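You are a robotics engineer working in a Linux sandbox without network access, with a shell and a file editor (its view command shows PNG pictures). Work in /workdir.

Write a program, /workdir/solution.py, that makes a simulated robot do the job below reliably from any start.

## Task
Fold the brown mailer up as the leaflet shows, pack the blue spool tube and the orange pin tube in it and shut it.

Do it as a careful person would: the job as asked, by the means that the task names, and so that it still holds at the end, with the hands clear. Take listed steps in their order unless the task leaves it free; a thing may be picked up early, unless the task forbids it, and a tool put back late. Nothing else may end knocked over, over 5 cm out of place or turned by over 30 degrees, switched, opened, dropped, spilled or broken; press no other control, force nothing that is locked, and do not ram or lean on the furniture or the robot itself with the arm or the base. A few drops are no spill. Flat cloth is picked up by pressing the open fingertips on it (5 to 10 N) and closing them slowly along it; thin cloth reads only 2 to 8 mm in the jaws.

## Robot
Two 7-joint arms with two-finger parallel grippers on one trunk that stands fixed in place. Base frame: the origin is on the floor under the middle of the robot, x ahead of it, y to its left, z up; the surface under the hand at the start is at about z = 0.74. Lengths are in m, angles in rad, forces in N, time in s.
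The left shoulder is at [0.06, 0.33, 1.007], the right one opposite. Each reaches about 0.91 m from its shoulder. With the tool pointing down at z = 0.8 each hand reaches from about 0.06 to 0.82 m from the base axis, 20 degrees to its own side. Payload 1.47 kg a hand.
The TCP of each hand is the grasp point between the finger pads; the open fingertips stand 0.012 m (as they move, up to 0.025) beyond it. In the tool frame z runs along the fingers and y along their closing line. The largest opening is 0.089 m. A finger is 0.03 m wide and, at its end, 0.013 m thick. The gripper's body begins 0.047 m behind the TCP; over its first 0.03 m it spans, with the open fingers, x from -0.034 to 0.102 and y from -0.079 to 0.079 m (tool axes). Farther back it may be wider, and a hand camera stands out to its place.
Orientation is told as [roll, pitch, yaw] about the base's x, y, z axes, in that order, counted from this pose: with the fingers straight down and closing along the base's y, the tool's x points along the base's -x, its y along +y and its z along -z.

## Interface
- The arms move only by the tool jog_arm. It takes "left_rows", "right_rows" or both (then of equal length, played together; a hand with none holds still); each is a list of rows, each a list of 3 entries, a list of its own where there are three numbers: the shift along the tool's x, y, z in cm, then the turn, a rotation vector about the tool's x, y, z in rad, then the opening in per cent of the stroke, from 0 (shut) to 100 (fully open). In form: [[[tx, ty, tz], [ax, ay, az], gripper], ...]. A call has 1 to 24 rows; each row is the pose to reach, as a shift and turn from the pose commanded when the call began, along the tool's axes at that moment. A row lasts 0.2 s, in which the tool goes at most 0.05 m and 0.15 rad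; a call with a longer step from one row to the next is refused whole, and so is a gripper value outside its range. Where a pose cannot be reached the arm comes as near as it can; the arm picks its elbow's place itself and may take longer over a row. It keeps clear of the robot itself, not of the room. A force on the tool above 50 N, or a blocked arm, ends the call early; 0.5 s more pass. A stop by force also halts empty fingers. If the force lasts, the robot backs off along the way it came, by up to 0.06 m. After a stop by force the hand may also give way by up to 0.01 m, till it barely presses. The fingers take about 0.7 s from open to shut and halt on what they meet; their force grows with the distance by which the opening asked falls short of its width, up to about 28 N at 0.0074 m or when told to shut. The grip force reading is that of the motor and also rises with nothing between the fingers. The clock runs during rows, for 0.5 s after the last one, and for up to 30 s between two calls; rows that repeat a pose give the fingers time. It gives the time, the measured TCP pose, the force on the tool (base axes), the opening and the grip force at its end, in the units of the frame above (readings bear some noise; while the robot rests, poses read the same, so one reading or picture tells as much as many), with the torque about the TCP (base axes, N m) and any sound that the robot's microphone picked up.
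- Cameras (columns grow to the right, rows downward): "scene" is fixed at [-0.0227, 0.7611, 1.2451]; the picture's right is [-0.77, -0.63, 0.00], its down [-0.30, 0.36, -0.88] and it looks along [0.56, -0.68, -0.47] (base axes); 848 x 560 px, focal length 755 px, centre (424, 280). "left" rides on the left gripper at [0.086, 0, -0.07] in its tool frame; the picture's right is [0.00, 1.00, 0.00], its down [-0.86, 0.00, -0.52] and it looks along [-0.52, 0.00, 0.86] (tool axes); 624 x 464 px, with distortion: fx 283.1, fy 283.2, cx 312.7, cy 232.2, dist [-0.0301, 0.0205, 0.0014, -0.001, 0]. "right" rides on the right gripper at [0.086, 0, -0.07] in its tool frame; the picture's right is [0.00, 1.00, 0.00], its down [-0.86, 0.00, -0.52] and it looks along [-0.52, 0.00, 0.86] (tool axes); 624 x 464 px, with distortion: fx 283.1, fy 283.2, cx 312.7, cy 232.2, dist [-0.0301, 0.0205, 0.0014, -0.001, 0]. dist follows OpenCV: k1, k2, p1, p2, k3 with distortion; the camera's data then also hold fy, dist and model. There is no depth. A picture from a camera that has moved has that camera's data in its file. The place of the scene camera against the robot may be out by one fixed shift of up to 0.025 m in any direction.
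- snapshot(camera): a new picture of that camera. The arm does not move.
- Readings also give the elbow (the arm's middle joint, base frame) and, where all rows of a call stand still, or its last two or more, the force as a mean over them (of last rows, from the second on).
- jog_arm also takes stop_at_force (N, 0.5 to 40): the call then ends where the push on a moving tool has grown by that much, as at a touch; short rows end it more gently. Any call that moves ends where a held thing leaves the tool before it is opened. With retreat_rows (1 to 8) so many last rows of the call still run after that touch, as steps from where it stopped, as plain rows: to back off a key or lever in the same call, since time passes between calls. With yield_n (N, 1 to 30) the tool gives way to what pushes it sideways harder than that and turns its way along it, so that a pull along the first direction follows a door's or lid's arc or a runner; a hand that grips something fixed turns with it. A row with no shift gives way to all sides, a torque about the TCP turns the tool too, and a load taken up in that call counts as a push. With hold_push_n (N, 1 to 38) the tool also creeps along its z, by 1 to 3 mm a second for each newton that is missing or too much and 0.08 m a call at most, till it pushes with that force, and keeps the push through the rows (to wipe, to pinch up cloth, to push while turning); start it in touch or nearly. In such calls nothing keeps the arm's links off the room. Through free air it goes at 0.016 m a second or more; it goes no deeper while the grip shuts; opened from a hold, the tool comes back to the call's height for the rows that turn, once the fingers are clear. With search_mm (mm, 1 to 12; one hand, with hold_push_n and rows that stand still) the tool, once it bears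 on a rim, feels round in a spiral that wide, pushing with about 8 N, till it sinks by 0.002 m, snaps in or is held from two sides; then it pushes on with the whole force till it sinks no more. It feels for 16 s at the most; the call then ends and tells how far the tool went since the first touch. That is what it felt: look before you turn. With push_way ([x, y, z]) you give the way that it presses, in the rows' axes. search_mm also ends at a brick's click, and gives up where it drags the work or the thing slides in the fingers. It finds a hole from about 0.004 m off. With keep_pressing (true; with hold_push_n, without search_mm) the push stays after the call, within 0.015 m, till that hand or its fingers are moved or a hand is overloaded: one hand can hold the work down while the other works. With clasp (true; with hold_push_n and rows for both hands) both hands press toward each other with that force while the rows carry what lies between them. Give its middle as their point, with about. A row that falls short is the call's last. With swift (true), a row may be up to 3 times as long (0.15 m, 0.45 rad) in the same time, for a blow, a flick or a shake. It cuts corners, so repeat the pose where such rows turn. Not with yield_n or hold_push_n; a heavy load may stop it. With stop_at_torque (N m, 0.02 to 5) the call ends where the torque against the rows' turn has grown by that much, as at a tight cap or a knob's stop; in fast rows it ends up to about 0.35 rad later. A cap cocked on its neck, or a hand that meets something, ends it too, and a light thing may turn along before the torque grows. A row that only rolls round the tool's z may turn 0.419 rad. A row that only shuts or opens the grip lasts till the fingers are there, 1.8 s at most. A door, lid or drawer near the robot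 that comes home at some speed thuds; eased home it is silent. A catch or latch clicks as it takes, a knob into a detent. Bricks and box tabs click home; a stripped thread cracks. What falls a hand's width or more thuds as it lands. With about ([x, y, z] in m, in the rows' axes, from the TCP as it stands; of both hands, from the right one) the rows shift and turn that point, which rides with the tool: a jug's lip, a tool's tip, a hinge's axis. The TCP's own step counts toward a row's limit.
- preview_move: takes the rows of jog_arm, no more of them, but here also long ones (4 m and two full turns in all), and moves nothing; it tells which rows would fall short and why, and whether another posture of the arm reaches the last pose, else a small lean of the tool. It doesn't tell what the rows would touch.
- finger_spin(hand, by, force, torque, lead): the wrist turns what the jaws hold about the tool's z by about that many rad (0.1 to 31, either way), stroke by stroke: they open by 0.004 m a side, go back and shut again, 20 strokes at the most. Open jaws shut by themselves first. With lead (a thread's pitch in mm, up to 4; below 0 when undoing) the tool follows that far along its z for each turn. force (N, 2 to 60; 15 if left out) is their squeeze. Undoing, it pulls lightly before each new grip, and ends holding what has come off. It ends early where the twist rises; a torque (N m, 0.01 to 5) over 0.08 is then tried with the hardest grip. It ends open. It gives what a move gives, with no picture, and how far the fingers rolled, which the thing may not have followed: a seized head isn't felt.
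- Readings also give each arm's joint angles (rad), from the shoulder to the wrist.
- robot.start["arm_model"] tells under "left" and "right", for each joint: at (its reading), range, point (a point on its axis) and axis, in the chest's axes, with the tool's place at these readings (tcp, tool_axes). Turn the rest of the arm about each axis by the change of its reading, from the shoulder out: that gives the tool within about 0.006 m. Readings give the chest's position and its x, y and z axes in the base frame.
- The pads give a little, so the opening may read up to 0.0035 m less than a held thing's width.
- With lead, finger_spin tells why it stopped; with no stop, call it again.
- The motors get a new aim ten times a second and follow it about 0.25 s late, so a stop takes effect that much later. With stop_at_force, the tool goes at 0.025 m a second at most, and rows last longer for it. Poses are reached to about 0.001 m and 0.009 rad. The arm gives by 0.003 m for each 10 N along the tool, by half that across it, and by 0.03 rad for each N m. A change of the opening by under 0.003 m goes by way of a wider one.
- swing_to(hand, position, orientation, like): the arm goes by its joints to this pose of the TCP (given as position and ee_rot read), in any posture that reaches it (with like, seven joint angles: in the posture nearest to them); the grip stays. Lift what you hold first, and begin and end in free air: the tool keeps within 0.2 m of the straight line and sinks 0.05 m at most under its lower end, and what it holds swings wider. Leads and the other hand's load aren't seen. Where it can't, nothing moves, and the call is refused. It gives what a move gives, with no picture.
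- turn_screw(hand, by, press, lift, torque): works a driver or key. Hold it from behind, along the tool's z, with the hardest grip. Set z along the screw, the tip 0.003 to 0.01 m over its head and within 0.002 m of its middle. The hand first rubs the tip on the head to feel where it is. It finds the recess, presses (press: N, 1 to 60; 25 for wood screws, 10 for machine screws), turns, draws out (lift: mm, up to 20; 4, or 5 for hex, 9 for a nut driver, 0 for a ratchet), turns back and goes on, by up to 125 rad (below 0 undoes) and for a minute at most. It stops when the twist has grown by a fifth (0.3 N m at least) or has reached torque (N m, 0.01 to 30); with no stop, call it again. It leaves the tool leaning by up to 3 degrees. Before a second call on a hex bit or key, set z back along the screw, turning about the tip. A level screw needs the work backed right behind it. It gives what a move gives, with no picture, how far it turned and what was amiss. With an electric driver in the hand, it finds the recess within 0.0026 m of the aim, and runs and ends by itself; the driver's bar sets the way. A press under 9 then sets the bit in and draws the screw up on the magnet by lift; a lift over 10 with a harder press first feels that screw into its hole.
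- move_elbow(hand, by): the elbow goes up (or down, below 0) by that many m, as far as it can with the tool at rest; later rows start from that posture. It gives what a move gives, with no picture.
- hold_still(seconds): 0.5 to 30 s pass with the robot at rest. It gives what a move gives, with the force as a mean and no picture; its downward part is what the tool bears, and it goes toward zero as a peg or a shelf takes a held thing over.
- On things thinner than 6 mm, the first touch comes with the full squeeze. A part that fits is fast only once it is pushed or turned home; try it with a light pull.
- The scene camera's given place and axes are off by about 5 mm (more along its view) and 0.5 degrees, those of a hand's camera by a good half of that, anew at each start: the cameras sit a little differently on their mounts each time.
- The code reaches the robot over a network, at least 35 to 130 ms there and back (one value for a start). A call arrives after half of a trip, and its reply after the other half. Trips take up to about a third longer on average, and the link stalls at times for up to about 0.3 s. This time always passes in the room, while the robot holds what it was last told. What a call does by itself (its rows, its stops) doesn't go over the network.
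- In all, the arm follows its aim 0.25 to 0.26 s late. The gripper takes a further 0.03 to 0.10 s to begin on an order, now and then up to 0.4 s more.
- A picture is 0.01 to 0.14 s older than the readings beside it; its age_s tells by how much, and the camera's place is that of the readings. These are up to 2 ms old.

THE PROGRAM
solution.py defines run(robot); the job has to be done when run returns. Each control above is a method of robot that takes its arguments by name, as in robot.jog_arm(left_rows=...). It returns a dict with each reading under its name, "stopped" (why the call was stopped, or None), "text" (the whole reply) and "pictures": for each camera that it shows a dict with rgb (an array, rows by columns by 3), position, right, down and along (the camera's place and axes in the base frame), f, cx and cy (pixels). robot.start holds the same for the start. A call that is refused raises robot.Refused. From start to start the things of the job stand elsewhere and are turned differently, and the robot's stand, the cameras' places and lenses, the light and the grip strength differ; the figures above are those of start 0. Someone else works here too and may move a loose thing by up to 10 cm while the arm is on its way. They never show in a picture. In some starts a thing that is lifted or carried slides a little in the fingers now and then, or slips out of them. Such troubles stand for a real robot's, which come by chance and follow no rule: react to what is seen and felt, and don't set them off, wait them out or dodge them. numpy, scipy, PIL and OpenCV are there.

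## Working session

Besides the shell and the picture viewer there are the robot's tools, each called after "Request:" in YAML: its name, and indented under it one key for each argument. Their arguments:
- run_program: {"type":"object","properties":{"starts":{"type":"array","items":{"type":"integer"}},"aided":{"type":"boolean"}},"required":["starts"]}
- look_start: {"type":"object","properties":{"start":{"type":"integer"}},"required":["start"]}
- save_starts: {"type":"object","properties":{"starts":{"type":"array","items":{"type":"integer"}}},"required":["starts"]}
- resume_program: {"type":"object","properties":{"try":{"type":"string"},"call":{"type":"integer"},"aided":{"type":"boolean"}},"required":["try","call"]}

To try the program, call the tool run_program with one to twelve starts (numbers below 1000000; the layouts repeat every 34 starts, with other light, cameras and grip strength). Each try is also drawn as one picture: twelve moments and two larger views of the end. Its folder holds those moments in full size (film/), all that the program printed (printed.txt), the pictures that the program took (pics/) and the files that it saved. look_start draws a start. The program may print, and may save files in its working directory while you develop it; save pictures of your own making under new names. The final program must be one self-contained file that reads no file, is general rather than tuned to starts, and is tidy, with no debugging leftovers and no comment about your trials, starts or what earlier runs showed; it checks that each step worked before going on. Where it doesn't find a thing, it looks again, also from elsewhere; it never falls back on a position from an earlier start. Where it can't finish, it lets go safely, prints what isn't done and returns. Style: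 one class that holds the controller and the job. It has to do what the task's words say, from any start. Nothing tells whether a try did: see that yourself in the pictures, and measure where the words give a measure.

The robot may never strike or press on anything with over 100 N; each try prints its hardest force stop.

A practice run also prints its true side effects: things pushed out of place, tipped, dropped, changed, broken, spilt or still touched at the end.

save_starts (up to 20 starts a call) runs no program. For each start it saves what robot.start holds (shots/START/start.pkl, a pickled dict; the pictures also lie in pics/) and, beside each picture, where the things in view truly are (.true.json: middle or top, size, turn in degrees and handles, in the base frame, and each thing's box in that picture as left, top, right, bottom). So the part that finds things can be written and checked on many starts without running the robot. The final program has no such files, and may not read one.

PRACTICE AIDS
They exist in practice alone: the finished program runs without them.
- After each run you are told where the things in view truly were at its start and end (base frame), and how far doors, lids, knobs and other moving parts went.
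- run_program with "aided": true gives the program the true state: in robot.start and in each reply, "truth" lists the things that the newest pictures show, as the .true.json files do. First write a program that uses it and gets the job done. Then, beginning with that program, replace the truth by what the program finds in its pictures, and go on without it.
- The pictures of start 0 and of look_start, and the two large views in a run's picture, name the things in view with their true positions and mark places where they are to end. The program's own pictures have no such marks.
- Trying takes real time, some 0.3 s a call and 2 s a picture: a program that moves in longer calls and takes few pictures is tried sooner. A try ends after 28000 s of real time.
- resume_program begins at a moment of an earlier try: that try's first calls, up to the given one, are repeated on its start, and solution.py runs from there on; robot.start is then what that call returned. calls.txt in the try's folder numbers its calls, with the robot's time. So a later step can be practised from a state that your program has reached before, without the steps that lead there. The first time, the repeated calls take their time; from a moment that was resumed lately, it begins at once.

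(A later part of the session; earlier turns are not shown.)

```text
truly, at the start (base frame, m): brown mailer middle [0.605, 0.014, 0.741], turned -96.0 degrees; blue spool tube middle [0.789, 0.292, 0.753], turned -19.0 degrees; brown mailer inside top [0.609, 0.014, 0.743], turned -96.0 degrees; orange pin tube middle [0.718, -0.217, 0.753], turned 21.0 degrees; brown mailer right front ear middle [0.515, -0.084, 0.741], turned to -0.0 degrees (shut 90.0, open 0.0); brown mailer right inner wall middle [0.587, -0.167, 0.741], turned to -0.0 degrees (shut 90.0, open 0.0); brown mailer right wall top middle [0.59, -0.136, 0.741], turned to -0.0 degrees (shut 90.0, open 0.0); brown mailer right outer wall middle [0.594, -0.103, 0.741], turned to -0.0 degrees (shut 90.0, open 0.0); brown mailer front wall middle [0.525, 0.023, 0.741], turned to 0.0 degrees (shut 90.0, open 0.0); brown mailer right back ear middle [0.674, -0.101, 0.741], turned to 0.0 degrees (shut 90.0, open 0.0)
truly, at the end (base frame, m): brown mailer middle [0.546, 0.025, 0.741], turned -87.0 degrees; brown mailer right wall top middle [0.55, -0.061, 0.8], turned to 91.1 degrees (shut 90.0, open 0.0); brown mailer left wall top middle [0.542, 0.11, 0.8], turned to 92.0 degrees (shut 90.0, open 0.0); brown mailer right lid wing middle [0.551, -0.052, 0.777], turned to 91.2 degrees (shut 90.0, open 0.0); brown mailer right outer wall middle [0.551, -0.064, 0.771], turned to 89.5 degrees (shut 90.0, open 0.0); brown mailer left outer wall middle [0.542, 0.113, 0.771], turned to 89.5 degrees (shut 90.0, open 0.0); brown mailer right inner wall middle [0.55, -0.057, 0.772], turned to 88.2 degrees (shut 90.0, open 0.0); brown mailer left inner wall middle [0.543, 0.106, 0.771], turned to 87.3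 degrees (shut 90.0, open 0.0); brown mailer lid middle [0.547, 0.025, 0.798], turned to 91.4 degrees (shut 90.0, open 0.0); brown mailer back wall middle [0.597, 0.027, 0.771], turned to 91.3 degrees (shut 90.0, open 0.0); brown mailer front wall middle [0.495, 0.022, 0.771], turned to 89.0 degrees (shut 90.0, open 0.0)
truly, parts that move: brown mailer right front ear turns from 90 (shut) to 0 (open) degrees: -0 at the start, -5.6 to 158.6 on the way, 89.4 at the end; brown mailer right inner wall turns from 90 (shut) to 0 (open) degrees: -0 at the start, -0 to 109.3 on the way, 88.2 at the end; brown mailer right wall top turns from 90 (shut) to 0 (open) degrees: -0 at the start, -0.3 to 99.2 on the way, 91.1 at the end; brown mailer right outer wall turns from 90 (shut) to 0 (open) degrees: -0 at the start, -0.1 to 90.4 on the way, 89.5 at the end; brown mailer front wall turns from 90 (shut) to 0 (open) degrees: 0 at the start, -0.1 to 137.5 on the way, 89 at the end; brown mailer right back ear turns from 90 (shut) to 0 (open) degrees: 0 at the start, -32.9 to 157.4 on the way, 89.4 at the end; brown mailer back wall turns from 90 (shut) to 0 (open) degrees: -0 at the start, -0 to 149.6 on the way, 91.3 at the end; brown mailer right lid wing turns from 90 (shut) to 0 (open) degrees: 0 at the start, 0 to 156.1 on the way, 91.2 at the end
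The mailer is folded, packed and shut.

start 374: the program ran to its end; ended at 921 s after 497 calls; force stops 1, the hardest at 50 N; side effects: none; picture: runs/086_start374/film.png
truly, at the start (base frame, m): brown mailer middle [0.44, 0.126, 0.742], turned -102.0 degrees; blue spool tube middle [0.382, 0.394, 0.753], turned 134.0 degrees; brown mailer inside top [0.444, 0.125, 0.744], turned -102.0 degrees; orange pin tube middle [0.481, -0.125, 0.753], turned 177.0 degrees; brown mailer left inner wall middle [0.478, 0.305, 0.742], turned to 0.0 degrees (shut 90.0, open 0.0); brown mailer left wall top middle [0.471, 0.274, 0.742], turned to -0.3 degrees (shut 90.0, open 0.0); brown mailer left outer wall middle [0.465, 0.241, 0.742], turned to -0.6 degrees (shut 90.0, open 0.0); brown mailer right back ear middle [0.496, 0.004, 0.742], turned to 0.7 degrees (shut 90.0, open 0.0); brown mailer right wall top middle [0.409, -0.022, 0.741], turned to 0.1 degrees (shut 90.0, open 0.0); brown mailer right outer wall middle [0.416, 0.011, 0.741], turned to 0.2 degrees (shut 90.0, open 0.0); brown mailer right inner wall middle [0.402, -0.053, 0.741], turned to 0.2 degrees (shut 90.0, open 0.0); brown mailer left front ear middle [0.385, 0.248, 0.743], turned to -0.0 degrees (shut 90.0, open 0.0); brown mailer left back ear middle [0.54, 0.215, 0.743], turned to -0.0 degrees (shut 90.0, open 0.0); brown mailer right lid wing middle [0.577, -0.004, 0.742], turned to 0.5 degrees (shut 90.0, open 0.0); brown mailer right front ear middle [0.34, 0.037, 0.742], turned to 0.7 degrees (shut 90.0, open 0.0); brown mailer back wall middle [0.52, 0.109, 0.742], turned to -0.1 degrees (shut 90.0, open 0.0)
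truly, at the end (base frame, m): brown mailer right wall top middle [0.499, -0.064, 0.8], turned to 91.8 degrees (shut 90.0, open 0.0); brown mailer left wall top middle [0.492, 0.106, 0.8], turned to 93.0 degrees (shut 90.0, open 0.0); brown mailer right lid wing middle [0.5, -0.055, 0.777], turned to 92.1 degrees (shut 90.0, open 0.0); brown mailer right outer wall middle [0.499, -0.068, 0.771], turned to 89.5 degrees (shut 90.0, open 0.0); brown mailer left outer wall middle [0.492, 0.109, 0.771], turned to 89.5 degrees (shut 90.0, open 0.0); brown mailer right inner wall middle [0.499, -0.061, 0.772], turned to 87.5 degrees (shut 90.0, open 0.0); brown mailer left inner wall middle [0.492, 0.102, 0.771], turned to 86.3 degrees (shut 90.0, open 0.0); brown mailer lid middle [0.496, 0.021, 0.798], turned to 91.4 degrees (shut 90.0, open 0.0); brown mailer back wall middle [0.546, 0.023, 0.771], turned to 91.3 degrees (shut 90.0, open 0.0); brown mailer front wall middle [0.444, 0.019, 0.771], turned to 89.1 degrees (shut 90.0, open 0.0); leaflet middle [0.781, 0.031, 0.873], turned -94.0 degrees
truly, parts that move: brown mailer left inner wall turns from 90 (shut) to 0 (open) degrees: 0 at the start, 0 to 109.3 on the way, 86.3 at the end; brown mailer left wall top turns from 90 (shut) to 0 (open) degrees: -0.3 at the start, -0.3 to 99.2 on the way, 93 at the end; brown mailer left outer wall turns from 90 (shut) to 0 (open) degrees: -0.6 at the start, -0.6 to 90.4 on the way, 89.5 at the end; brown mailer right back ear turns from 90 (shut) to 0 (open) degrees: 0.7 at the start, -33.2 to 161.1 on the way, 89.5 at the end; brown mailer right wall top turns from 90 (shut) to 0 (open) degrees: 0.1 at the start, -0.3 to 99.1 on the way, 91.8 at the end; brown mailer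 right outer wall turns from 90 (shut) to 0 (open) degrees: 0.2 at the start, -0.6 to 90.4 on the way, 89.5 at the end; brown mailer right inner wall turns from 90 (shut) to 0 (open) degrees: 0.2 at the start, -0 to 108.9 on the way, 87.5 at the end; brown mailer left front ear turns from 90 (shut) to 0 (open) degrees: -0 at the start, -4.5 to 156.4 on the way, 89.4 at the end
The mailer is folded, packed and shut.

start 375: the program ran to its end; ended at 747 s after 389 calls; force stops 0; side effects: none; picture: runs/086_start375/film.png
truly, at the start (base frame, m): brown mailer middle [0.478, 0.058, 0.741], turned -120.0 degrees; blue spool tube middle [0.525, 0.263, 0.753], turned -127.0 degrees; brown mailer inside top [0.482, 0.056, 0.743], turned -120.0 degrees; orange pin tube middle [0.496, -0.29, 0.753], turned -79.0 degrees; brown mailer right inner wall middle [0.386, -0.1, 0.741], turned to -0.0 degrees (shut 90.0, open 0.0); brown mailer right wall top middle [0.402, -0.072, 0.741], turned to -0.0 degrees (shut 90.0, open 0.0); brown mailer right back ear middle [0.493, -0.075, 0.741], turned to 0.0 degrees (shut 90.0, open 0.0); brown mailer right outer wall middle [0.419, -0.044, 0.741], turned to -0.0 degrees (shut 90.0, open 0.0); brown mailer left front ear middle [0.464, 0.191, 0.741], turned to -0.0 degrees (shut 90.0, open 0.0); brown mailer right lid wing middle [0.567, -0.108, 0.741], turned to 0.0 degrees (shut 90.0, open 0.0); brown mailer front wall middle [0.409, 0.099, 0.741], turned to 0.0 degrees (shut 90.0, open 0.0); brown mailer right front ear middle [0.355, 0.005, 0.741], turned to -0.0 degrees (shut 90.0, open 0.0); brown mailer left outer wall middle [0.538, 0.16, 0.741], turned to -0.0 degrees (shut 90.0, open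 0.0); brown mailer left wall top middle [0.554, 0.188, 0.741], turned to -0.0 degrees (shut 90.0, open 0.0); brown mailer back wall middle [0.548, 0.017, 0.741], turned to -0.0 degrees (shut 90.0, open 0.0); brown mailer left inner wall middle [0.57, 0.216, 0.741], turned to -0.0 degrees (shut 90.0, open 0.0)
truly, at the end (base frame, m): brown mailer middle [0.49, 0.024, 0.741], turned -88.0 degrees; brown mailer right wall top middle [0.493, -0.061, 0.8], turned to 90.1 degrees (shut 90.0, open 0.0); brown mailer left wall top middle [0.487, 0.109, 0.8], turned to 92.0 degrees (shut 90.0, open 0.0); brown mailer right lid wing middle [0.493, -0.053, 0.777], turned to 91.0 degrees (shut 90.0, open 0.0); brown mailer right outer wall middle [0.493, -0.065, 0.771], turned to 89.5 degrees (shut 90.0, open 0.0); brown mailer right inner wall middle [0.492, -0.058, 0.772], turned to 89.2 degrees (shut 90.0, open 0.0); brown mailer left outer wall middle [0.487, 0.112, 0.771], turned to 89.5 degrees (shut 90.0, open 0.0); brown mailer left inner wall middle [0.487, 0.105, 0.772], turned to 87.3 degrees (shut 90.0, open 0.0); brown mailer lid middle [0.49, 0.024, 0.798], turned to 91.3 degrees (shut 90.0, open 0.0); brown mailer front wall middle [0.438, 0.022, 0.771], turned to 89.1 degrees (shut 90.0, open 0.0); brown mailer back wall middle [0.541, 0.025, 0.771], turned to 91.3 degrees (shut 90.0, open 0.0)
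truly, parts that move: brown mailer right inner wall turns from 90 (shut) to 0 (open) degrees: -0 at the start, -0 to 109.3 on the way, 89.2 at the end; brown mailer right wall top turns from 90 (shut) to 0 (open) degrees: -0 at the start, -0.4 to 99.2 on the way, 90.1 at the end; brown mailer right back ear turns from 90 (shut) to 0 (open) degrees: 0 at the start, -33.7 to 159.6 on the way, 89.5 at the end; brown mailer right outer wall turns from 90 (shut) to 0 (open) degrees: -0 at the start, -0.1 to 90.5 on the way, 89.5 at the end; brown mailer left front ear turns from 90 (shut) to 0 (open) degrees: -0 at the start, -6.1 to 158.7 on the way, 89.4 at the end; brown mailer right lid wing turns from 90 (shut) to 0 (open) degrees: 0 at the start, 0 to 156.5 on the way, 91 at the end; brown mailer front wall turns from 90 (shut) to 0 (open) degrees: 0 at the start, 0 to 137.7 on the way, 89.1 at the end; brown mailer right front ear turns from 90 (shut) to 0 (open) degrees: -0 at the start, -6.1 to 161.3 on the way, 89.4 at the end
The mailer is folded, packed and shut.

start 376: the program ran to its end; ended at 762 s after 382 calls; force stops 0; side effects: none; picture: runs/086_start376/film.png
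truly, at the start (base frame, m): brown mailer middle [0.578, 0.021, 0.741], turned -50.0 degrees; blue spool tube middle [0.564, 0.268, 0.753], turned 165.0 degrees; brown mailer inside top [0.581, 0.024, 0.743], turned -50.0 degrees; orange pin tube middle [0.512, -0.318, 0.753], turned 107.0 degrees; brown mailer right front ear middle [0.586, -0.112, 0.741], turned to -0.0 degrees (shut 90.0, open 0.0); brown mailer right outer wall middle [0.654, -0.069, 0.741], turned to -0.0 degrees (shut 90.0, open 0.0); brown mailer right wall top middle [0.675, -0.094, 0.741], turned to -0.0 degrees (shut 90.0, open 0.0); brown mailer front wall middle [0.516, -0.031, 0.741], turned to 0.0 degrees (shut 90.0, open 0.0); brown mailer right inner wall middle [0.696, -0.119, 0.741], turned to -0.0 degrees (shut 90.0, open 0.0); brown mailer left inner wall middle [0.46, 0.161, 0.741], turned to -0.0 degrees (shut 90.0, open 0.0); brown mailer right back ear middle [0.708, -0.01, 0.741], turned to 0.0 degrees (shut 90.0, open 0.0); brown mailer left wall top middle [0.481, 0.137, 0.741], turned to -0.0 degrees (shut 90.0, open 0.0); brown mailer left outer wall middle [0.502, 0.111, 0.741], turned to -0.0 degrees (shut 90.0, open 0.0); brown mailer left front ear middle [0.448, 0.052, 0.741], turned to -0.0 degrees (shut 90.0, open 0.0); brown mailer back wall middle [0.64, 0.074, 0.741], turned to -0.0 degrees (shut 90.0, open 0.0); brown mailer left back ear middle [0.569, 0.155, 0.741], turned to 0.0 degrees (shut 90.0, open 0.0)
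truly, at the end (base frame, m): brown mailer middle [0.497, 0.019, 0.741], turned -89.0 degrees; brown mailer right wall top middle [0.498, -0.066, 0.8], turned to 93.3 degrees (shut 90.0, open 0.0); brown mailer left wall top middle [0.496, 0.105, 0.8], turned to 91.0 degrees (shut 90.0, open 0.0); brown mailer right lid wing middle [0.499, -0.057, 0.777], turned to 91.4 degrees (shut 90.0, open 0.0); brown mailer left lid wing middle [0.497, 0.095, 0.777], turned to 92.5 degrees (shut 90.0, open 0.0); brown mailer right outer wall middle [0.498, -0.069, 0.771], turned to 89.6 degrees (shut 90.0, open 0.0); brown mailer left outer wall middle [0.496, 0.108, 0.771], turned to 89.5 degrees (shut 90.0, open 0.0); brown mailer right inner wall middle [0.498, -0.062, 0.771], turned to 86.0 degrees (shut 90.0, open 0.0); brown mailer left inner wall middle [0.496, 0.101, 0.772], turned to 88.3 degrees (shut 90.0, open 0.0); brown mailer lid middle [0.497, 0.019, 0.798], turned to 91.4 degrees (shut 90.0, open 0.0); brown mailer back wall middle [0.547, 0.02, 0.771], turned to 91.3 degrees (shut 90.0, open 0.0); brown mailer front wall middle [0.445, 0.019, 0.771], turned to 89.0 degrees (shut 90.0, open 0.0)
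truly, parts that move: brown mailer right front ear turns from 90 (shut) to 0 (open) degrees: -0 at the start, -4 to 160.9 on the way, 89.6 at the end; brown mailer right outer wall turns from 90 (shut) to 0 (open) degrees: -0 at the start, -0.1 to 90.5 on the way, 89.6 at the end; brown mailer right wall top turns from 90 (shut) to 0 (open) degrees: -0 at the start, -0.4 to 99.1 on the way, 93.3 at the end; brown mailer front wall turns from 90 (shut) to 0 (open) degrees: 0 at the start, -0.1 to 136.6 on the way, 89 at the end; brown mailer right inner wall turns from 90 (shut) to 0 (open) degrees: -0 at the start, -0 to 108.6 on the way, 86 at the end; brown mailer left inner wall turns from 90 (shut) to 0 (open) degrees: -0 at the start, -0 to 109.7 on the way, 88.3 at the end; brown mailer right back ear turns from 90 (shut) to 0 (open) degrees: 0 at the start, -31.7 to 159.2 on the way, 89.7 at the end; brown mailer left wall top turns from 90 (shut) to 0 (open) degrees: -0 at the start, -0 to 98.4 on the way, 91 at the end
The mailer is folded, packed and shut.

start 377: the program ran to its end; ended at 780 s after 413 calls; force stops 0; side effects: none; picture: runs/086_start377/film.png
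truly, at the start (base frame, m): brown mailer middle [0.614, -0.039, 0.741], turned -122.0 degrees; blue spool tube middle [0.547, 0.287, 0.753], turned 88.0 degrees; brown mailer inside top [0.617, -0.041, 0.743], turned -122.0 degrees; orange pin tube middle [0.614, -0.266, 0.753], turned -28.0 degrees; brown mailer right inner wall middle [0.518, -0.194, 0.741], turned to -0.0 degrees (shut 90.0, open 0.0); brown mailer left front ear middle [0.603, 0.094, 0.741], turned to -0.0 degrees (shut 90.0, open 0.0); brown mailer right wall top middle [0.534, -0.167, 0.741], turned to -0.0 degrees (shut 90.0, open 0.0); brown mailer right back ear middle [0.625, -0.172, 0.741], turned to 0.0 degrees (shut 90.0, open 0.0); brown mailer right outer wall middle [0.552, -0.139, 0.741], turned to -0.0 degrees (shut 90.0, open 0.0); brown mailer right lid wing middle [0.699, -0.207, 0.741], turned to 0.0 degrees (shut 90.0, open 0.0); brown mailer front wall middle [0.545, 0.003, 0.741], turned to 0.0 degrees (shut 90.0, open 0.0); brown mailer left outer wall middle [0.676, 0.061, 0.741], turned to -0.0 degrees (shut 90.0, open 0.0); brown mailer left wall top middle [0.693, 0.089, 0.741], turned to -0.0 degrees (shut 90.0, open 0.0); brown mailer right front ear middle [0.49, -0.088, 0.741], turned to -0.0 degrees (shut 90.0, open 0.0); brown mailer left inner wall middle [0.71, 0.116, 0.741], turned to -0.0 degrees (shut 90.0, open 0.0); brown mailer back wall middle [0.683, -0.082, 0.741], turned to -0.0 degrees (shut 90.0, open 0.0)
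truly, at the end (base frame, m): brown mailer right wall top middle [0.557, -0.063, 0.8], turned to 90.9 degrees (shut 90.0, open 0.0); brown mailer left wall top middle [0.541, 0.106, 0.8], turned to 90.3 degrees (shut 90.0, open 0.0); brown mailer right lid wing middle [0.557, -0.055, 0.777], turned to 89.5 degrees (shut 90.0, open 0.0); brown mailer right outer wall middle [0.557, -0.067, 0.771], turned to 89.5 degrees (shut 90.0, open 0.0); brown mailer left outer wall middle [0.54, 0.11, 0.771], turned to 89.5 degrees (shut 90.0, open 0.0); brown mailer right inner wall middle [0.556, -0.06, 0.772], turned to 88.4 degrees (shut 90.0, open 0.0); brown mailer left inner wall middle [0.541, 0.103, 0.772], turned to 89.0 degrees (shut 90.0, open 0.0); brown mailer lid middle [0.549, 0.022, 0.798], turned to 91.3 degrees (shut 90.0, open 0.0); brown mailer front wall middle [0.497, 0.017, 0.771], turned to 89.1 degrees (shut 90.0, open 0.0); brown mailer back wall middle [0.599, 0.026, 0.771], turned to 91.3 degrees (shut 90.0, open 0.0)
truly, parts that move: brown mailer right inner wall turns from 90 (shut) to 0 (open) degrees: -0 at the start, -0 to 109 on the way, 88.4 at the end; brown mailer left front ear turns from 90 (shut) to 0 (open) degrees: -0 at the start, -7.8 to 154.4 on the way, 89.4 at the end; brown mailer right wall top turns from 90 (shut) to 0 (open) degrees: -0 at the start, -0.3 to 99 on the way, 90.9 at the end; brown mailer right back ear turns from 90 (shut) to 0 (open) degrees: 0 at the start, -30.1 to 163.6 on the way, 90 at the end; brown mailer right outer wall turns from 90 (shut) to 0 (open) degrees: -0 at the start, -0 to 90.4 on the way, 89.5 at the end; brown mailer right lid wing turns from 90 (shut) to 0 (open) degrees: 0 at the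 start, -0.1 to 154.4 on the way, 89.5 at the end; brown mailer front wall turns from 90 (shut) to 0 (open) degrees: 0 at the start, 0 to 138.6 on the way, 89.1 at the end; brown mailer left outer wall turns from 90 (shut) to 0 (open) degrees: -0 at the start, -0 to 90.4 on the way, 89.5 at the end
The mailer is folded, packed and shut.

start 378: the program ran to its end; ended at 783 s after 391 calls; force stops 0; side effects: none; picture: runs/086_start378/film.png
truly, at the start (base frame, m): brown mailer middle [0.564, 0.262, 0.741], turned 161.0 degrees; blue spool tube middle [0.487, 0.524, 0.753], turned -145.0 degrees; brown mailer inside top [0.563, 0.258, 0.743], turned 161.0 degrees; orange pin tube middle [0.438, -0.202, 0.753], turned -101.0 degrees; brown mailer tuck flap middle [0.487, 0.039, 0.741], turned to -0.0 degrees (shut 90.0, open 0.0); brown mailer right front ear middle [0.488, 0.372, 0.741], turned to -0.0 degrees (shut 90.0, open 0.0); brown mailer lid middle [0.512, 0.11, 0.741], turned to -0.0 degrees (shut 90.0, open 0.0); brown mailer left lid wing middle [0.605, 0.078, 0.741], turned to 0.0 degrees (shut 90.0, open 0.0); brown mailer right lid wing middle [0.419, 0.142, 0.741], turned to 0.0 degrees (shut 90.0, open 0.0); brown mailer right wall top middle [0.421, 0.311, 0.741], turned to -0.0 degrees (shut 90.0, open 0.0); brown mailer right outer wall middle [0.452, 0.3, 0.741], turned to -0.0 degrees (shut 90.0, open 0.0); brown mailer right inner wall middle [0.391, 0.321, 0.741], turned to -0.0 degrees (shut 90.0, open 0.0); brown mailer front wall middle [0.59, 0.339, 0.741], turned to 0.0 degrees (shut 90.0, open 0.0); brown mailer back wall middle [0.538, 0.185, 0.741], turned to -0.0 degrees (shut 90.0, open 0.0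); brown mailer left back ear middle [0.64, 0.152, 0.741], turned to 0.0 degrees (shut 90.0, open 0.0); brown mailer right back ear middle [0.436, 0.222, 0.741], turned to 0.0 degrees (shut 90.0, open 0.0)
truly, at the end (base frame, m): brown mailer middle [0.489, 0.023, 0.741], turned -89.0 degrees; brown mailer right wall top middle [0.49, -0.062, 0.8], turned to 89.9 degrees (shut 90.0, open 0.0); brown mailer left wall top middle [0.487, 0.108, 0.8], turned to 91.2 degrees (shut 90.0, open 0.0); brown mailer right lid wing middle [0.491, -0.053, 0.777], turned to 91.5 degrees (shut 90.0, open 0.0); brown mailer right outer wall middle [0.49, -0.065, 0.771], turned to 89.5 degrees (shut 90.0, open 0.0); brown mailer left outer wall middle [0.487, 0.112, 0.771], turned to 89.5 degrees (shut 90.0, open 0.0); brown mailer right inner wall middle [0.49, -0.058, 0.772], turned to 89.4 degrees (shut 90.0, open 0.0); brown mailer left inner wall middle [0.487, 0.105, 0.772], turned to 88.1 degrees (shut 90.0, open 0.0); brown mailer lid middle [0.489, 0.023, 0.798], turned to 91.4 degrees (shut 90.0, open 0.0); brown mailer back wall middle [0.539, 0.024, 0.771], turned to 91.3 degrees (shut 90.0, open 0.0); brown mailer front wall middle [0.437, 0.022, 0.771], turned to 89.1 degrees (shut 90.0, open 0.0)
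truly, parts that move: brown mailer tuck flap turns from 90 (shut) to 0 (open) degrees: -0 at the start, -0 to 113.6 on the way, 88.2 at the end; brown mailer right front ear turns from 90 (shut) to 0 (open) degrees: -0 at the start, -4.6 to 159 on the way, 89.5 at the end; brown mailer lid turns from 90 (shut) to 0 (open) degrees: -0 at the start, -1.9 to 91.4 on the way, 91.4 at the end; brown mailer left lid wing turns from 90 (shut) to 0 (open) degrees: 0 at the start, 0 to 159.2 on the way, 93.1 at the end; brown mailer right lid wing turns from 90 (shut) to 0 (open) degrees: 0 at the start, -3 to 156.6 on the way, 91.5 at the end; brown mailer right wall top turns from 90 (shut) to 0 (open) degrees: -0 at the start, -0.3 to 98.8 on the way, 89.9 at the end; brown mailer right outer wall turns from 90 (shut) to 0 (open) degrees: -0 at the start, -0.2 to 90.4 on the way, 89.5 at the end; brown mailer right inner wall turns from 90 (shut) to 0 (open) degrees: -0 at the start, -0 to 110.2 on the way, 89.4 at the end
The mailer is folded, packed and shut.

start 379: the program ran to its end; ended at 736 s after 391 calls; force stops 0; side effects: none; picture: runs/086_start379/film.png
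truly, at the start (base frame, m): brown mailer middle [0.593, 0.072, 0.741], turned -49.0 degrees; blue spool tube middle [0.541, 0.472, 0.753], turned 179.0 degrees; brown mailer inside top [0.596, 0.074, 0.743], turned -49.0 degrees; orange pin tube middle [0.418, -0.264, 0.753], turned -50.0 degrees; brown mailer left inner wall middle [0.473, 0.209, 0.741], turned to 0.0 degrees (shut 90.0, open 0.0); brown mailer left wall top middle [0.494, 0.185, 0.741], turned to 0.0 degrees (shut 90.0, open 0.0); brown mailer left outer wall middle [0.515, 0.16, 0.741], turned to -0.0 degrees (shut 90.0, open 0.0); brown mailer left back ear middle [0.582, 0.205, 0.741], turned to 0.0 degrees (shut 90.0, open 0.0); brown mailer left front ear middle [0.463, 0.1, 0.741], turned to -0.0 degrees (shut 90.0, open 0.0); brown mailer left lid wing middle [0.649, 0.252, 0.741], turned to 0.0 degrees (shut 90.0, open 0.0); brown mailer back wall middle [0.654, 0.125, 0.741], turned to 0.0 degrees (shut 90.0, open 0.0); brown mailer front wall middle [0.533, 0.018, 0.741], turned to 0.0 degrees (shut 90.0, open 0.0); brown mailer lid middle [0.714, 0.178, 0.741], turned to -0.0 degrees (shut 90.0, open 0.0); brown mailer right front ear middle [0.605, -0.061, 0.741], turned to -0.0 degrees (shut 90.0, open 0.0); brown mailer tuck flap middle [0.771, 0.228, 0.741], turned to -0.0 degrees (shut 90.0, open 0.0); brown mailer right back ear middle [0.724, 0.044, 0.741], turned to 0.0 degrees (shut 90.0, open 0.0)
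truly, at the end (base frame, m): brown mailer middle [0.49, 0.022, 0.741], turned -89.0 degrees; brown mailer right wall top middle [0.492, -0.063, 0.8], turned to 91.5 degrees (shut 90.0, open 0.0); brown mailer left wall top middle [0.488, 0.107, 0.8], turned to 92.3 degrees (shut 90.0, open 0.0); brown mailer right lid wing middle [0.493, -0.054, 0.777], turned to 91.4 degrees (shut 90.0, open 0.0); brown mailer right outer wall middle [0.492, -0.066, 0.771], turned to 89.6 degrees (shut 90.0, open 0.0); brown mailer left outer wall middle [0.488, 0.111, 0.771], turned to 89.5 degrees (shut 90.0, open 0.0); brown mailer right inner wall middle [0.492, -0.059, 0.772], turned to 87.8 degrees (shut 90.0, open 0.0); brown mailer left inner wall middle [0.488, 0.104, 0.771], turned to 87.0 degrees (shut 90.0, open 0.0); brown mailer lid middle [0.49, 0.022, 0.798], turned to 91.4 degrees (shut 90.0, open 0.0); brown mailer back wall middle [0.541, 0.023, 0.771], turned to 91.3 degrees (shut 90.0, open 0.0); brown mailer front wall middle [0.438, 0.021, 0.771], turned to 89.1 degrees (shut 90.0, open 0.0)
truly, parts that move: brown mailer left inner wall turns from 90 (shut) to 0 (open) degrees: 0 at the start, 0 to 109.3 on the way, 87 at the end; brown mailer left wall top turns from 90 (shut) to 0 (open) degrees: 0 at the start, 0 to 97.5 on the way, 92.3 at the end; brown mailer left outer wall turns from 90 (shut) to 0 (open) degrees: -0 at the start, -0.1 to 90.4 on the way, 89.5 at the end; brown mailer left back ear turns from 90 (shut) to 0 (open) degrees: 0 at the start, -30.9 to 150.5 on the way, 89.4 at the end; brown mailer left front ear turns from 90 (shut) to 0 (open) degrees: -0 at the start, -4.8 to 160.6 on the way, 89.4 at the end; brown mailer left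 lid wing turns from 90 (shut) to 0 (open) degrees: 0 at the start, 0 to 156.8 on the way, 91.2 at the end; brown mailer back wall turns from 90 (shut) to 0 (open) degrees: 0 at the start, 0 to 149.1 on the way, 91.3 at the end; brown mailer front wall turns from 90 (shut) to 0 (open) degrees: 0 at the start, 0 to 137.1 on the way, 89.1 at the end
The mailer is folded, packed and shut.

start 380: the program ran to its end; ended at 747 s after 379 calls; force stops 0; side effects: none; picture: runs/086_start380/film.png
truly, at the start (base frame, m): brown mailer middle [0.608, 0.113, 0.741], turned -74.0 degrees; blue spool tube middle [0.631, 0.32, 0.753], turned 94.0 degrees; brown mailer inside top [0.612, 0.114, 0.743], turned -74.0 degrees; orange pin tube middle [0.758, -0.181, 0.753], turned -105.0 degrees; brown mailer left inner wall middle [0.558, 0.289, 0.741], turned to -0.0 degrees (shut 90.0, open 0.0); brown mailer left front ear middle [0.502, 0.195, 0.741], turned to -0.0 degrees (shut 90.0, open 0.0); brown mailer left wall top middle [0.567, 0.258, 0.741], turned to -0.0 degrees (shut 90.0, open 0.0); brown mailer left outer wall middle [0.576, 0.227, 0.741], turned to -0.0 degrees (shut 90.0, open 0.0); brown mailer left back ear middle [0.655, 0.238, 0.741], turned to 0.0 degrees (shut 90.0, open 0.0); brown mailer front wall middle [0.531, 0.091, 0.741], turned to 0.0 degrees (shut 90.0, open 0.0); brown mailer right front ear middle [0.561, -0.012, 0.741], turned to -0.0 degrees (shut 90.0, open 0.0); brown mailer back wall middle [0.686, 0.136, 0.741], turned to -0.0 degrees (shut 90.0, open 0.0); brown mailer left lid wing middle [0.736, 0.252, 0.741], turned to 0.0 degrees (shut 90.0, open 0.0); brown mailer right outer wall middle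 [0.641, 0.0, 0.741], turned to -0.0 degrees (shut 90.0, open 0.0); brown mailer right wall top middle [0.65, -0.032, 0.741], turned to -0.0 degrees (shut 90.0, open 0.0); brown mailer right inner wall middle [0.659, -0.063, 0.741], turned to -0.0 degrees (shut 90.0, open 0.0)
truly, at the end (base frame, m): brown mailer middle [0.55, 0.023, 0.741], turned -88.0 degrees; brown mailer left wall top middle [0.547, 0.109, 0.8], turned to 91.6 degrees (shut 90.0, open 0.0); brown mailer right wall top middle [0.552, -0.062, 0.8], turned to 91.2 degrees (shut 90.0, open 0.0); brown mailer right lid wing middle [0.553, -0.052, 0.777], turned to 93.3 degrees (shut 90.0, open 0.0); brown mailer right outer wall middle [0.552, -0.065, 0.771], turned to 89.5 degrees (shut 90.0, open 0.0); brown mailer left outer wall middle [0.547, 0.112, 0.771], turned to 89.5 degrees (shut 90.0, open 0.0); brown mailer right inner wall middle [0.552, -0.058, 0.772], turned to 88.1 degrees (shut 90.0, open 0.0); brown mailer left inner wall middle [0.547, 0.105, 0.772], turned to 87.7 degrees (shut 90.0, open 0.0); brown mailer lid middle [0.55, 0.023, 0.798], turned to 91.4 degrees (shut 90.0, open 0.0); brown mailer back wall middle [0.6, 0.025, 0.771], turned to 91.3 degrees (shut 90.0, open 0.0); brown mailer front wall middle [0.498, 0.022, 0.771], turned to 89.0 degrees (shut 90.0, open 0.0)
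truly, parts that move: brown mailer left inner wall turns from 90 (shut) to 0 (open) degrees: -0 at the start, -0 to 108.6 on the way, 87.7 at the end; brown mailer left front ear turns from 90 (shut) to 0 (open) degrees: -0 at the start, -4.7 to 160 on the way, 89.4 at the end; brown mailer left wall top turns from 90 (shut) to 0 (open) degrees: -0 at the start, -0 to 97.1 on the way, 91.6 at the end; brown mailer left outer wall turns from 90 (shut) to 0 (open) degrees: -0 at the start, -0.1 to 90.4 on the way, 89.5 at the end; brown mailer left back ear turns from 90 (shut) to 0 (open) degrees: 0 at the start, -33.6 to 151.5 on the way, 89.4 at the end; brown mailer front wall turns from 90 (shut) to 0 (open) degrees: 0 at the start, 0 to 137 on the way, 89 at the end; brown mailer right front ear turns from 90 (shut) to 0 (open) degrees: -0 at the start, -4.7 to 159 on the way, 89.4 at the end; brown mailer back wall turns from 90 (shut) to 0 (open) degrees: -0 at the start, -0 to 149.7 on the way, 91.3 at the end
The mailer is folded, packed and shut.

start 381: the program ran to its end; ended at 761 s after 404 calls; force stops 0; side effects: none; picture: runs/086_start381/film.png
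truly, at the start (base frame, m): brown mailer middle [0.572, -0.056, 0.741], turned -115.0 degrees; blue spool tube middle [0.535, 0.307, 0.753], turned 25.0 degrees; brown mailer inside top [0.576, -0.058, 0.743], turned -115.0 degrees; orange pin tube middle [0.474, -0.337, 0.753], turned 138.0 degrees; brown mailer left front ear middle [0.545, 0.074, 0.741], turned to -0.0 degrees (shut 90.0, open 0.0); brown mailer front wall middle [0.499, -0.023, 0.741], turned to 0.0 degrees (shut 90.0, open 0.0); brown mailer left wall top middle [0.635, 0.081, 0.741], turned to -0.0 degrees (shut 90.0, open 0.0); brown mailer left outer wall middle [0.621, 0.051, 0.741], turned to -0.0 degrees (shut 90.0, open 0.0); brown mailer left inner wall middle [0.649, 0.11, 0.741], turned to -0.0 degrees (shut 90.0, open 0.0); brown mailer right inner wall middle [0.495, -0.222, 0.741], turned to -0.0 degrees (shut 90.0, open 0.0); brown mailer right wall top middle [0.509, -0.193, 0.741], turned to -0.0 degrees (shut 90.0, open 0.0); brown mailer right front ear middle [0.455, -0.121, 0.741], turned to -0.0 degrees (shut 90.0, open 0.0); brown mailer right outer wall middle [0.523, -0.164, 0.741], turned to -0.0 degrees (shut 90.0, open 0.0); brown mailer right back ear middle [0.599, -0.187, 0.741], turned to 0.0 degrees (shut 90.0, open 0.0); brown mailer left back ear middle [0.689, 0.008, 0.741], turned to 0.0 degrees (shut 90.0, open 0.0); brown mailer back wall middle [0.646, -0.09, 0.741], turned to -0.0 degrees (shut 90.0, open 0.0)
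truly, at the end (base frame, m): brown mailer middle [0.5, 0.02, 0.741], turned -88.0 degrees; brown mailer right wall top middle [0.503, -0.065, 0.8], turned to 93.2 degrees (shut 90.0, open 0.0); brown mailer left wall top middle [0.496, 0.105, 0.801], turned to 88.8 degrees (shut 90.0, open 0.0); brown mailer right lid wing middle [0.504, -0.056, 0.777], turned to 91.5 degrees (shut 90.0, open 0.0); brown mailer right outer wall middle [0.503, -0.069, 0.771], turned to 89.5 degrees (shut 90.0, open 0.0); brown mailer left outer wall middle [0.496, 0.108, 0.771], turned to 89.5 degrees (shut 90.0, open 0.0); brown mailer right inner wall middle [0.503, -0.061, 0.771], turned to 86.1 degrees (shut 90.0, open 0.0); brown mailer left inner wall middle [0.496, 0.101, 0.772], turned to 90.5 degrees (shut 90.0, open 0.0); brown mailer lid middle [0.5, 0.02, 0.798], turned to 91.4 degrees (shut 90.0, open 0.0); brown mailer back wall middle [0.55, 0.022, 0.771], turned to 91.3 degrees (shut 90.0, open 0.0); brown mailer front wall middle [0.448, 0.018, 0.771], turned to 89.0 degrees (shut 90.0, open 0.0)
truly, parts that move: brown mailer left front ear turns from 90 (shut) to 0 (open) degrees: -0 at the start, -7.5 to 158.2 on the way, 89.4 at the end; brown mailer front wall turns from 90 (shut) to 0 (open) degrees: 0 at the start, 0 to 138.4 on the way, 89 at the end; brown mailer left wall top turns from 90 (shut) to 0 (open) degrees: -0 at the start, -0 to 99.3 on the way, 88.8 at the end; brown mailer left outer wall turns from 90 (shut) to 0 (open) degrees: -0 at the start, -0.1 to 90.4 on the way, 89.5 at the end; brown mailer left inner wall turns from 90 (shut) to 0 (open) degrees: -0 at the start, -0 to 109.4 on the way, 90.5 at the end; brown mailer right inner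 wall turns from 90 (shut) to 0 (open) degrees: -0 at the start, -0 to 109.4 on the way, 86.1 at the end; brown mailer right wall top turns from 90 (shut) to 0 (open) degrees: -0 at the start, -0.4 to 99.1 on the way, 93.2 at the end; brown mailer right front ear turns from 90 (shut) to 0 (open) degrees: -0 at the start, -7.5 to 159.9 on the way, 89.4 at the end
The mailer is folded, packed and shut.
```

```bash
cd /workdir; ls -t view | head; ls runs/086_start374; ls runs/086_start374/film; ls runs/086_start374/pics | tail -30; for s in $(seq 370 381); do echo $s $(ls runs/086_start$s/pics/*.png | wc -l) "$(cat runs/086_start$s/printed.txt | tr '\n' '|')"; done; head -20 runs/086_start374/calls.txt
```

```text
m2.png
m.png
d5.png
d9.png
d2.png
d23.png
d3.png
d25.png
d6.png
a.png
calls.txt
film
film.png
pics
printed.txt
solution.py
00_0s.png
01_69s.png
02_121s.png
03_256s.png
04_390s.png
05_484s.png
06_574s.png
07_677s.png
08_752s.png
09_811s.png
10_867s.png
11_921s.png
473_right.json
473_right.png
474_scene.json
474_scene.png
479_left.json
479_left.png
480_scene.json
480_scene.png
488_left.json
488_left.png
489_scene.json
489_scene.png
497_left.json
497_left.png
498_scene.json
498_scene.png
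502_left.json
502_left.png
503_right.json
503_right.png
504_scene.json
504_scene.png
527_left.json
527_left.png
528_right.json
528_right.png
529_scene.json
529_scene.png
531_left.json
531_left.png
370 108 The mailer is folded, packed and shut.|
371 105 The mailer is folded, packed and shut.|
372 125 The mailer is folded, packed and shut.|
373 100 The mailer is folded, packed and shut.|
374 134 The mailer is folded, packed and shut.|
375 106 The mailer is folded, packed and shut.|
376 105 The mailer is folded, packed and shut.|
377 111 The mailer is folded, packed and shut.|
378 110 The mailer is folded, packed and shut.|
379 110 The mailer is folded, packed and shut.|
380 103 The mailer is folded, packed and shut.|
381 110 The mailer is folded, packed and shut.|
1 1.3 s swing_to
2 8.4 s swing_to
3 8.6 s snapshot
4 8.8 s snapshot
5 8.9 s snapshot
6 14.3 s swing_to
7 19.0 s swing_to
8 19.1 s snapshot
9 19.3 s snapshot
10 19.6 s snapshot
11 23.1 s swing_to
12 24.3 s jog_arm
13 24.4 s snapshot
14 25.9 s jog_arm
15 26.0 s snapshot
16 27.2 s jog_arm
17 28.9 s jog_arm
18 31.0 s jog_arm
19 32.4 s jog_arm
20 34.1 s swing_to
```

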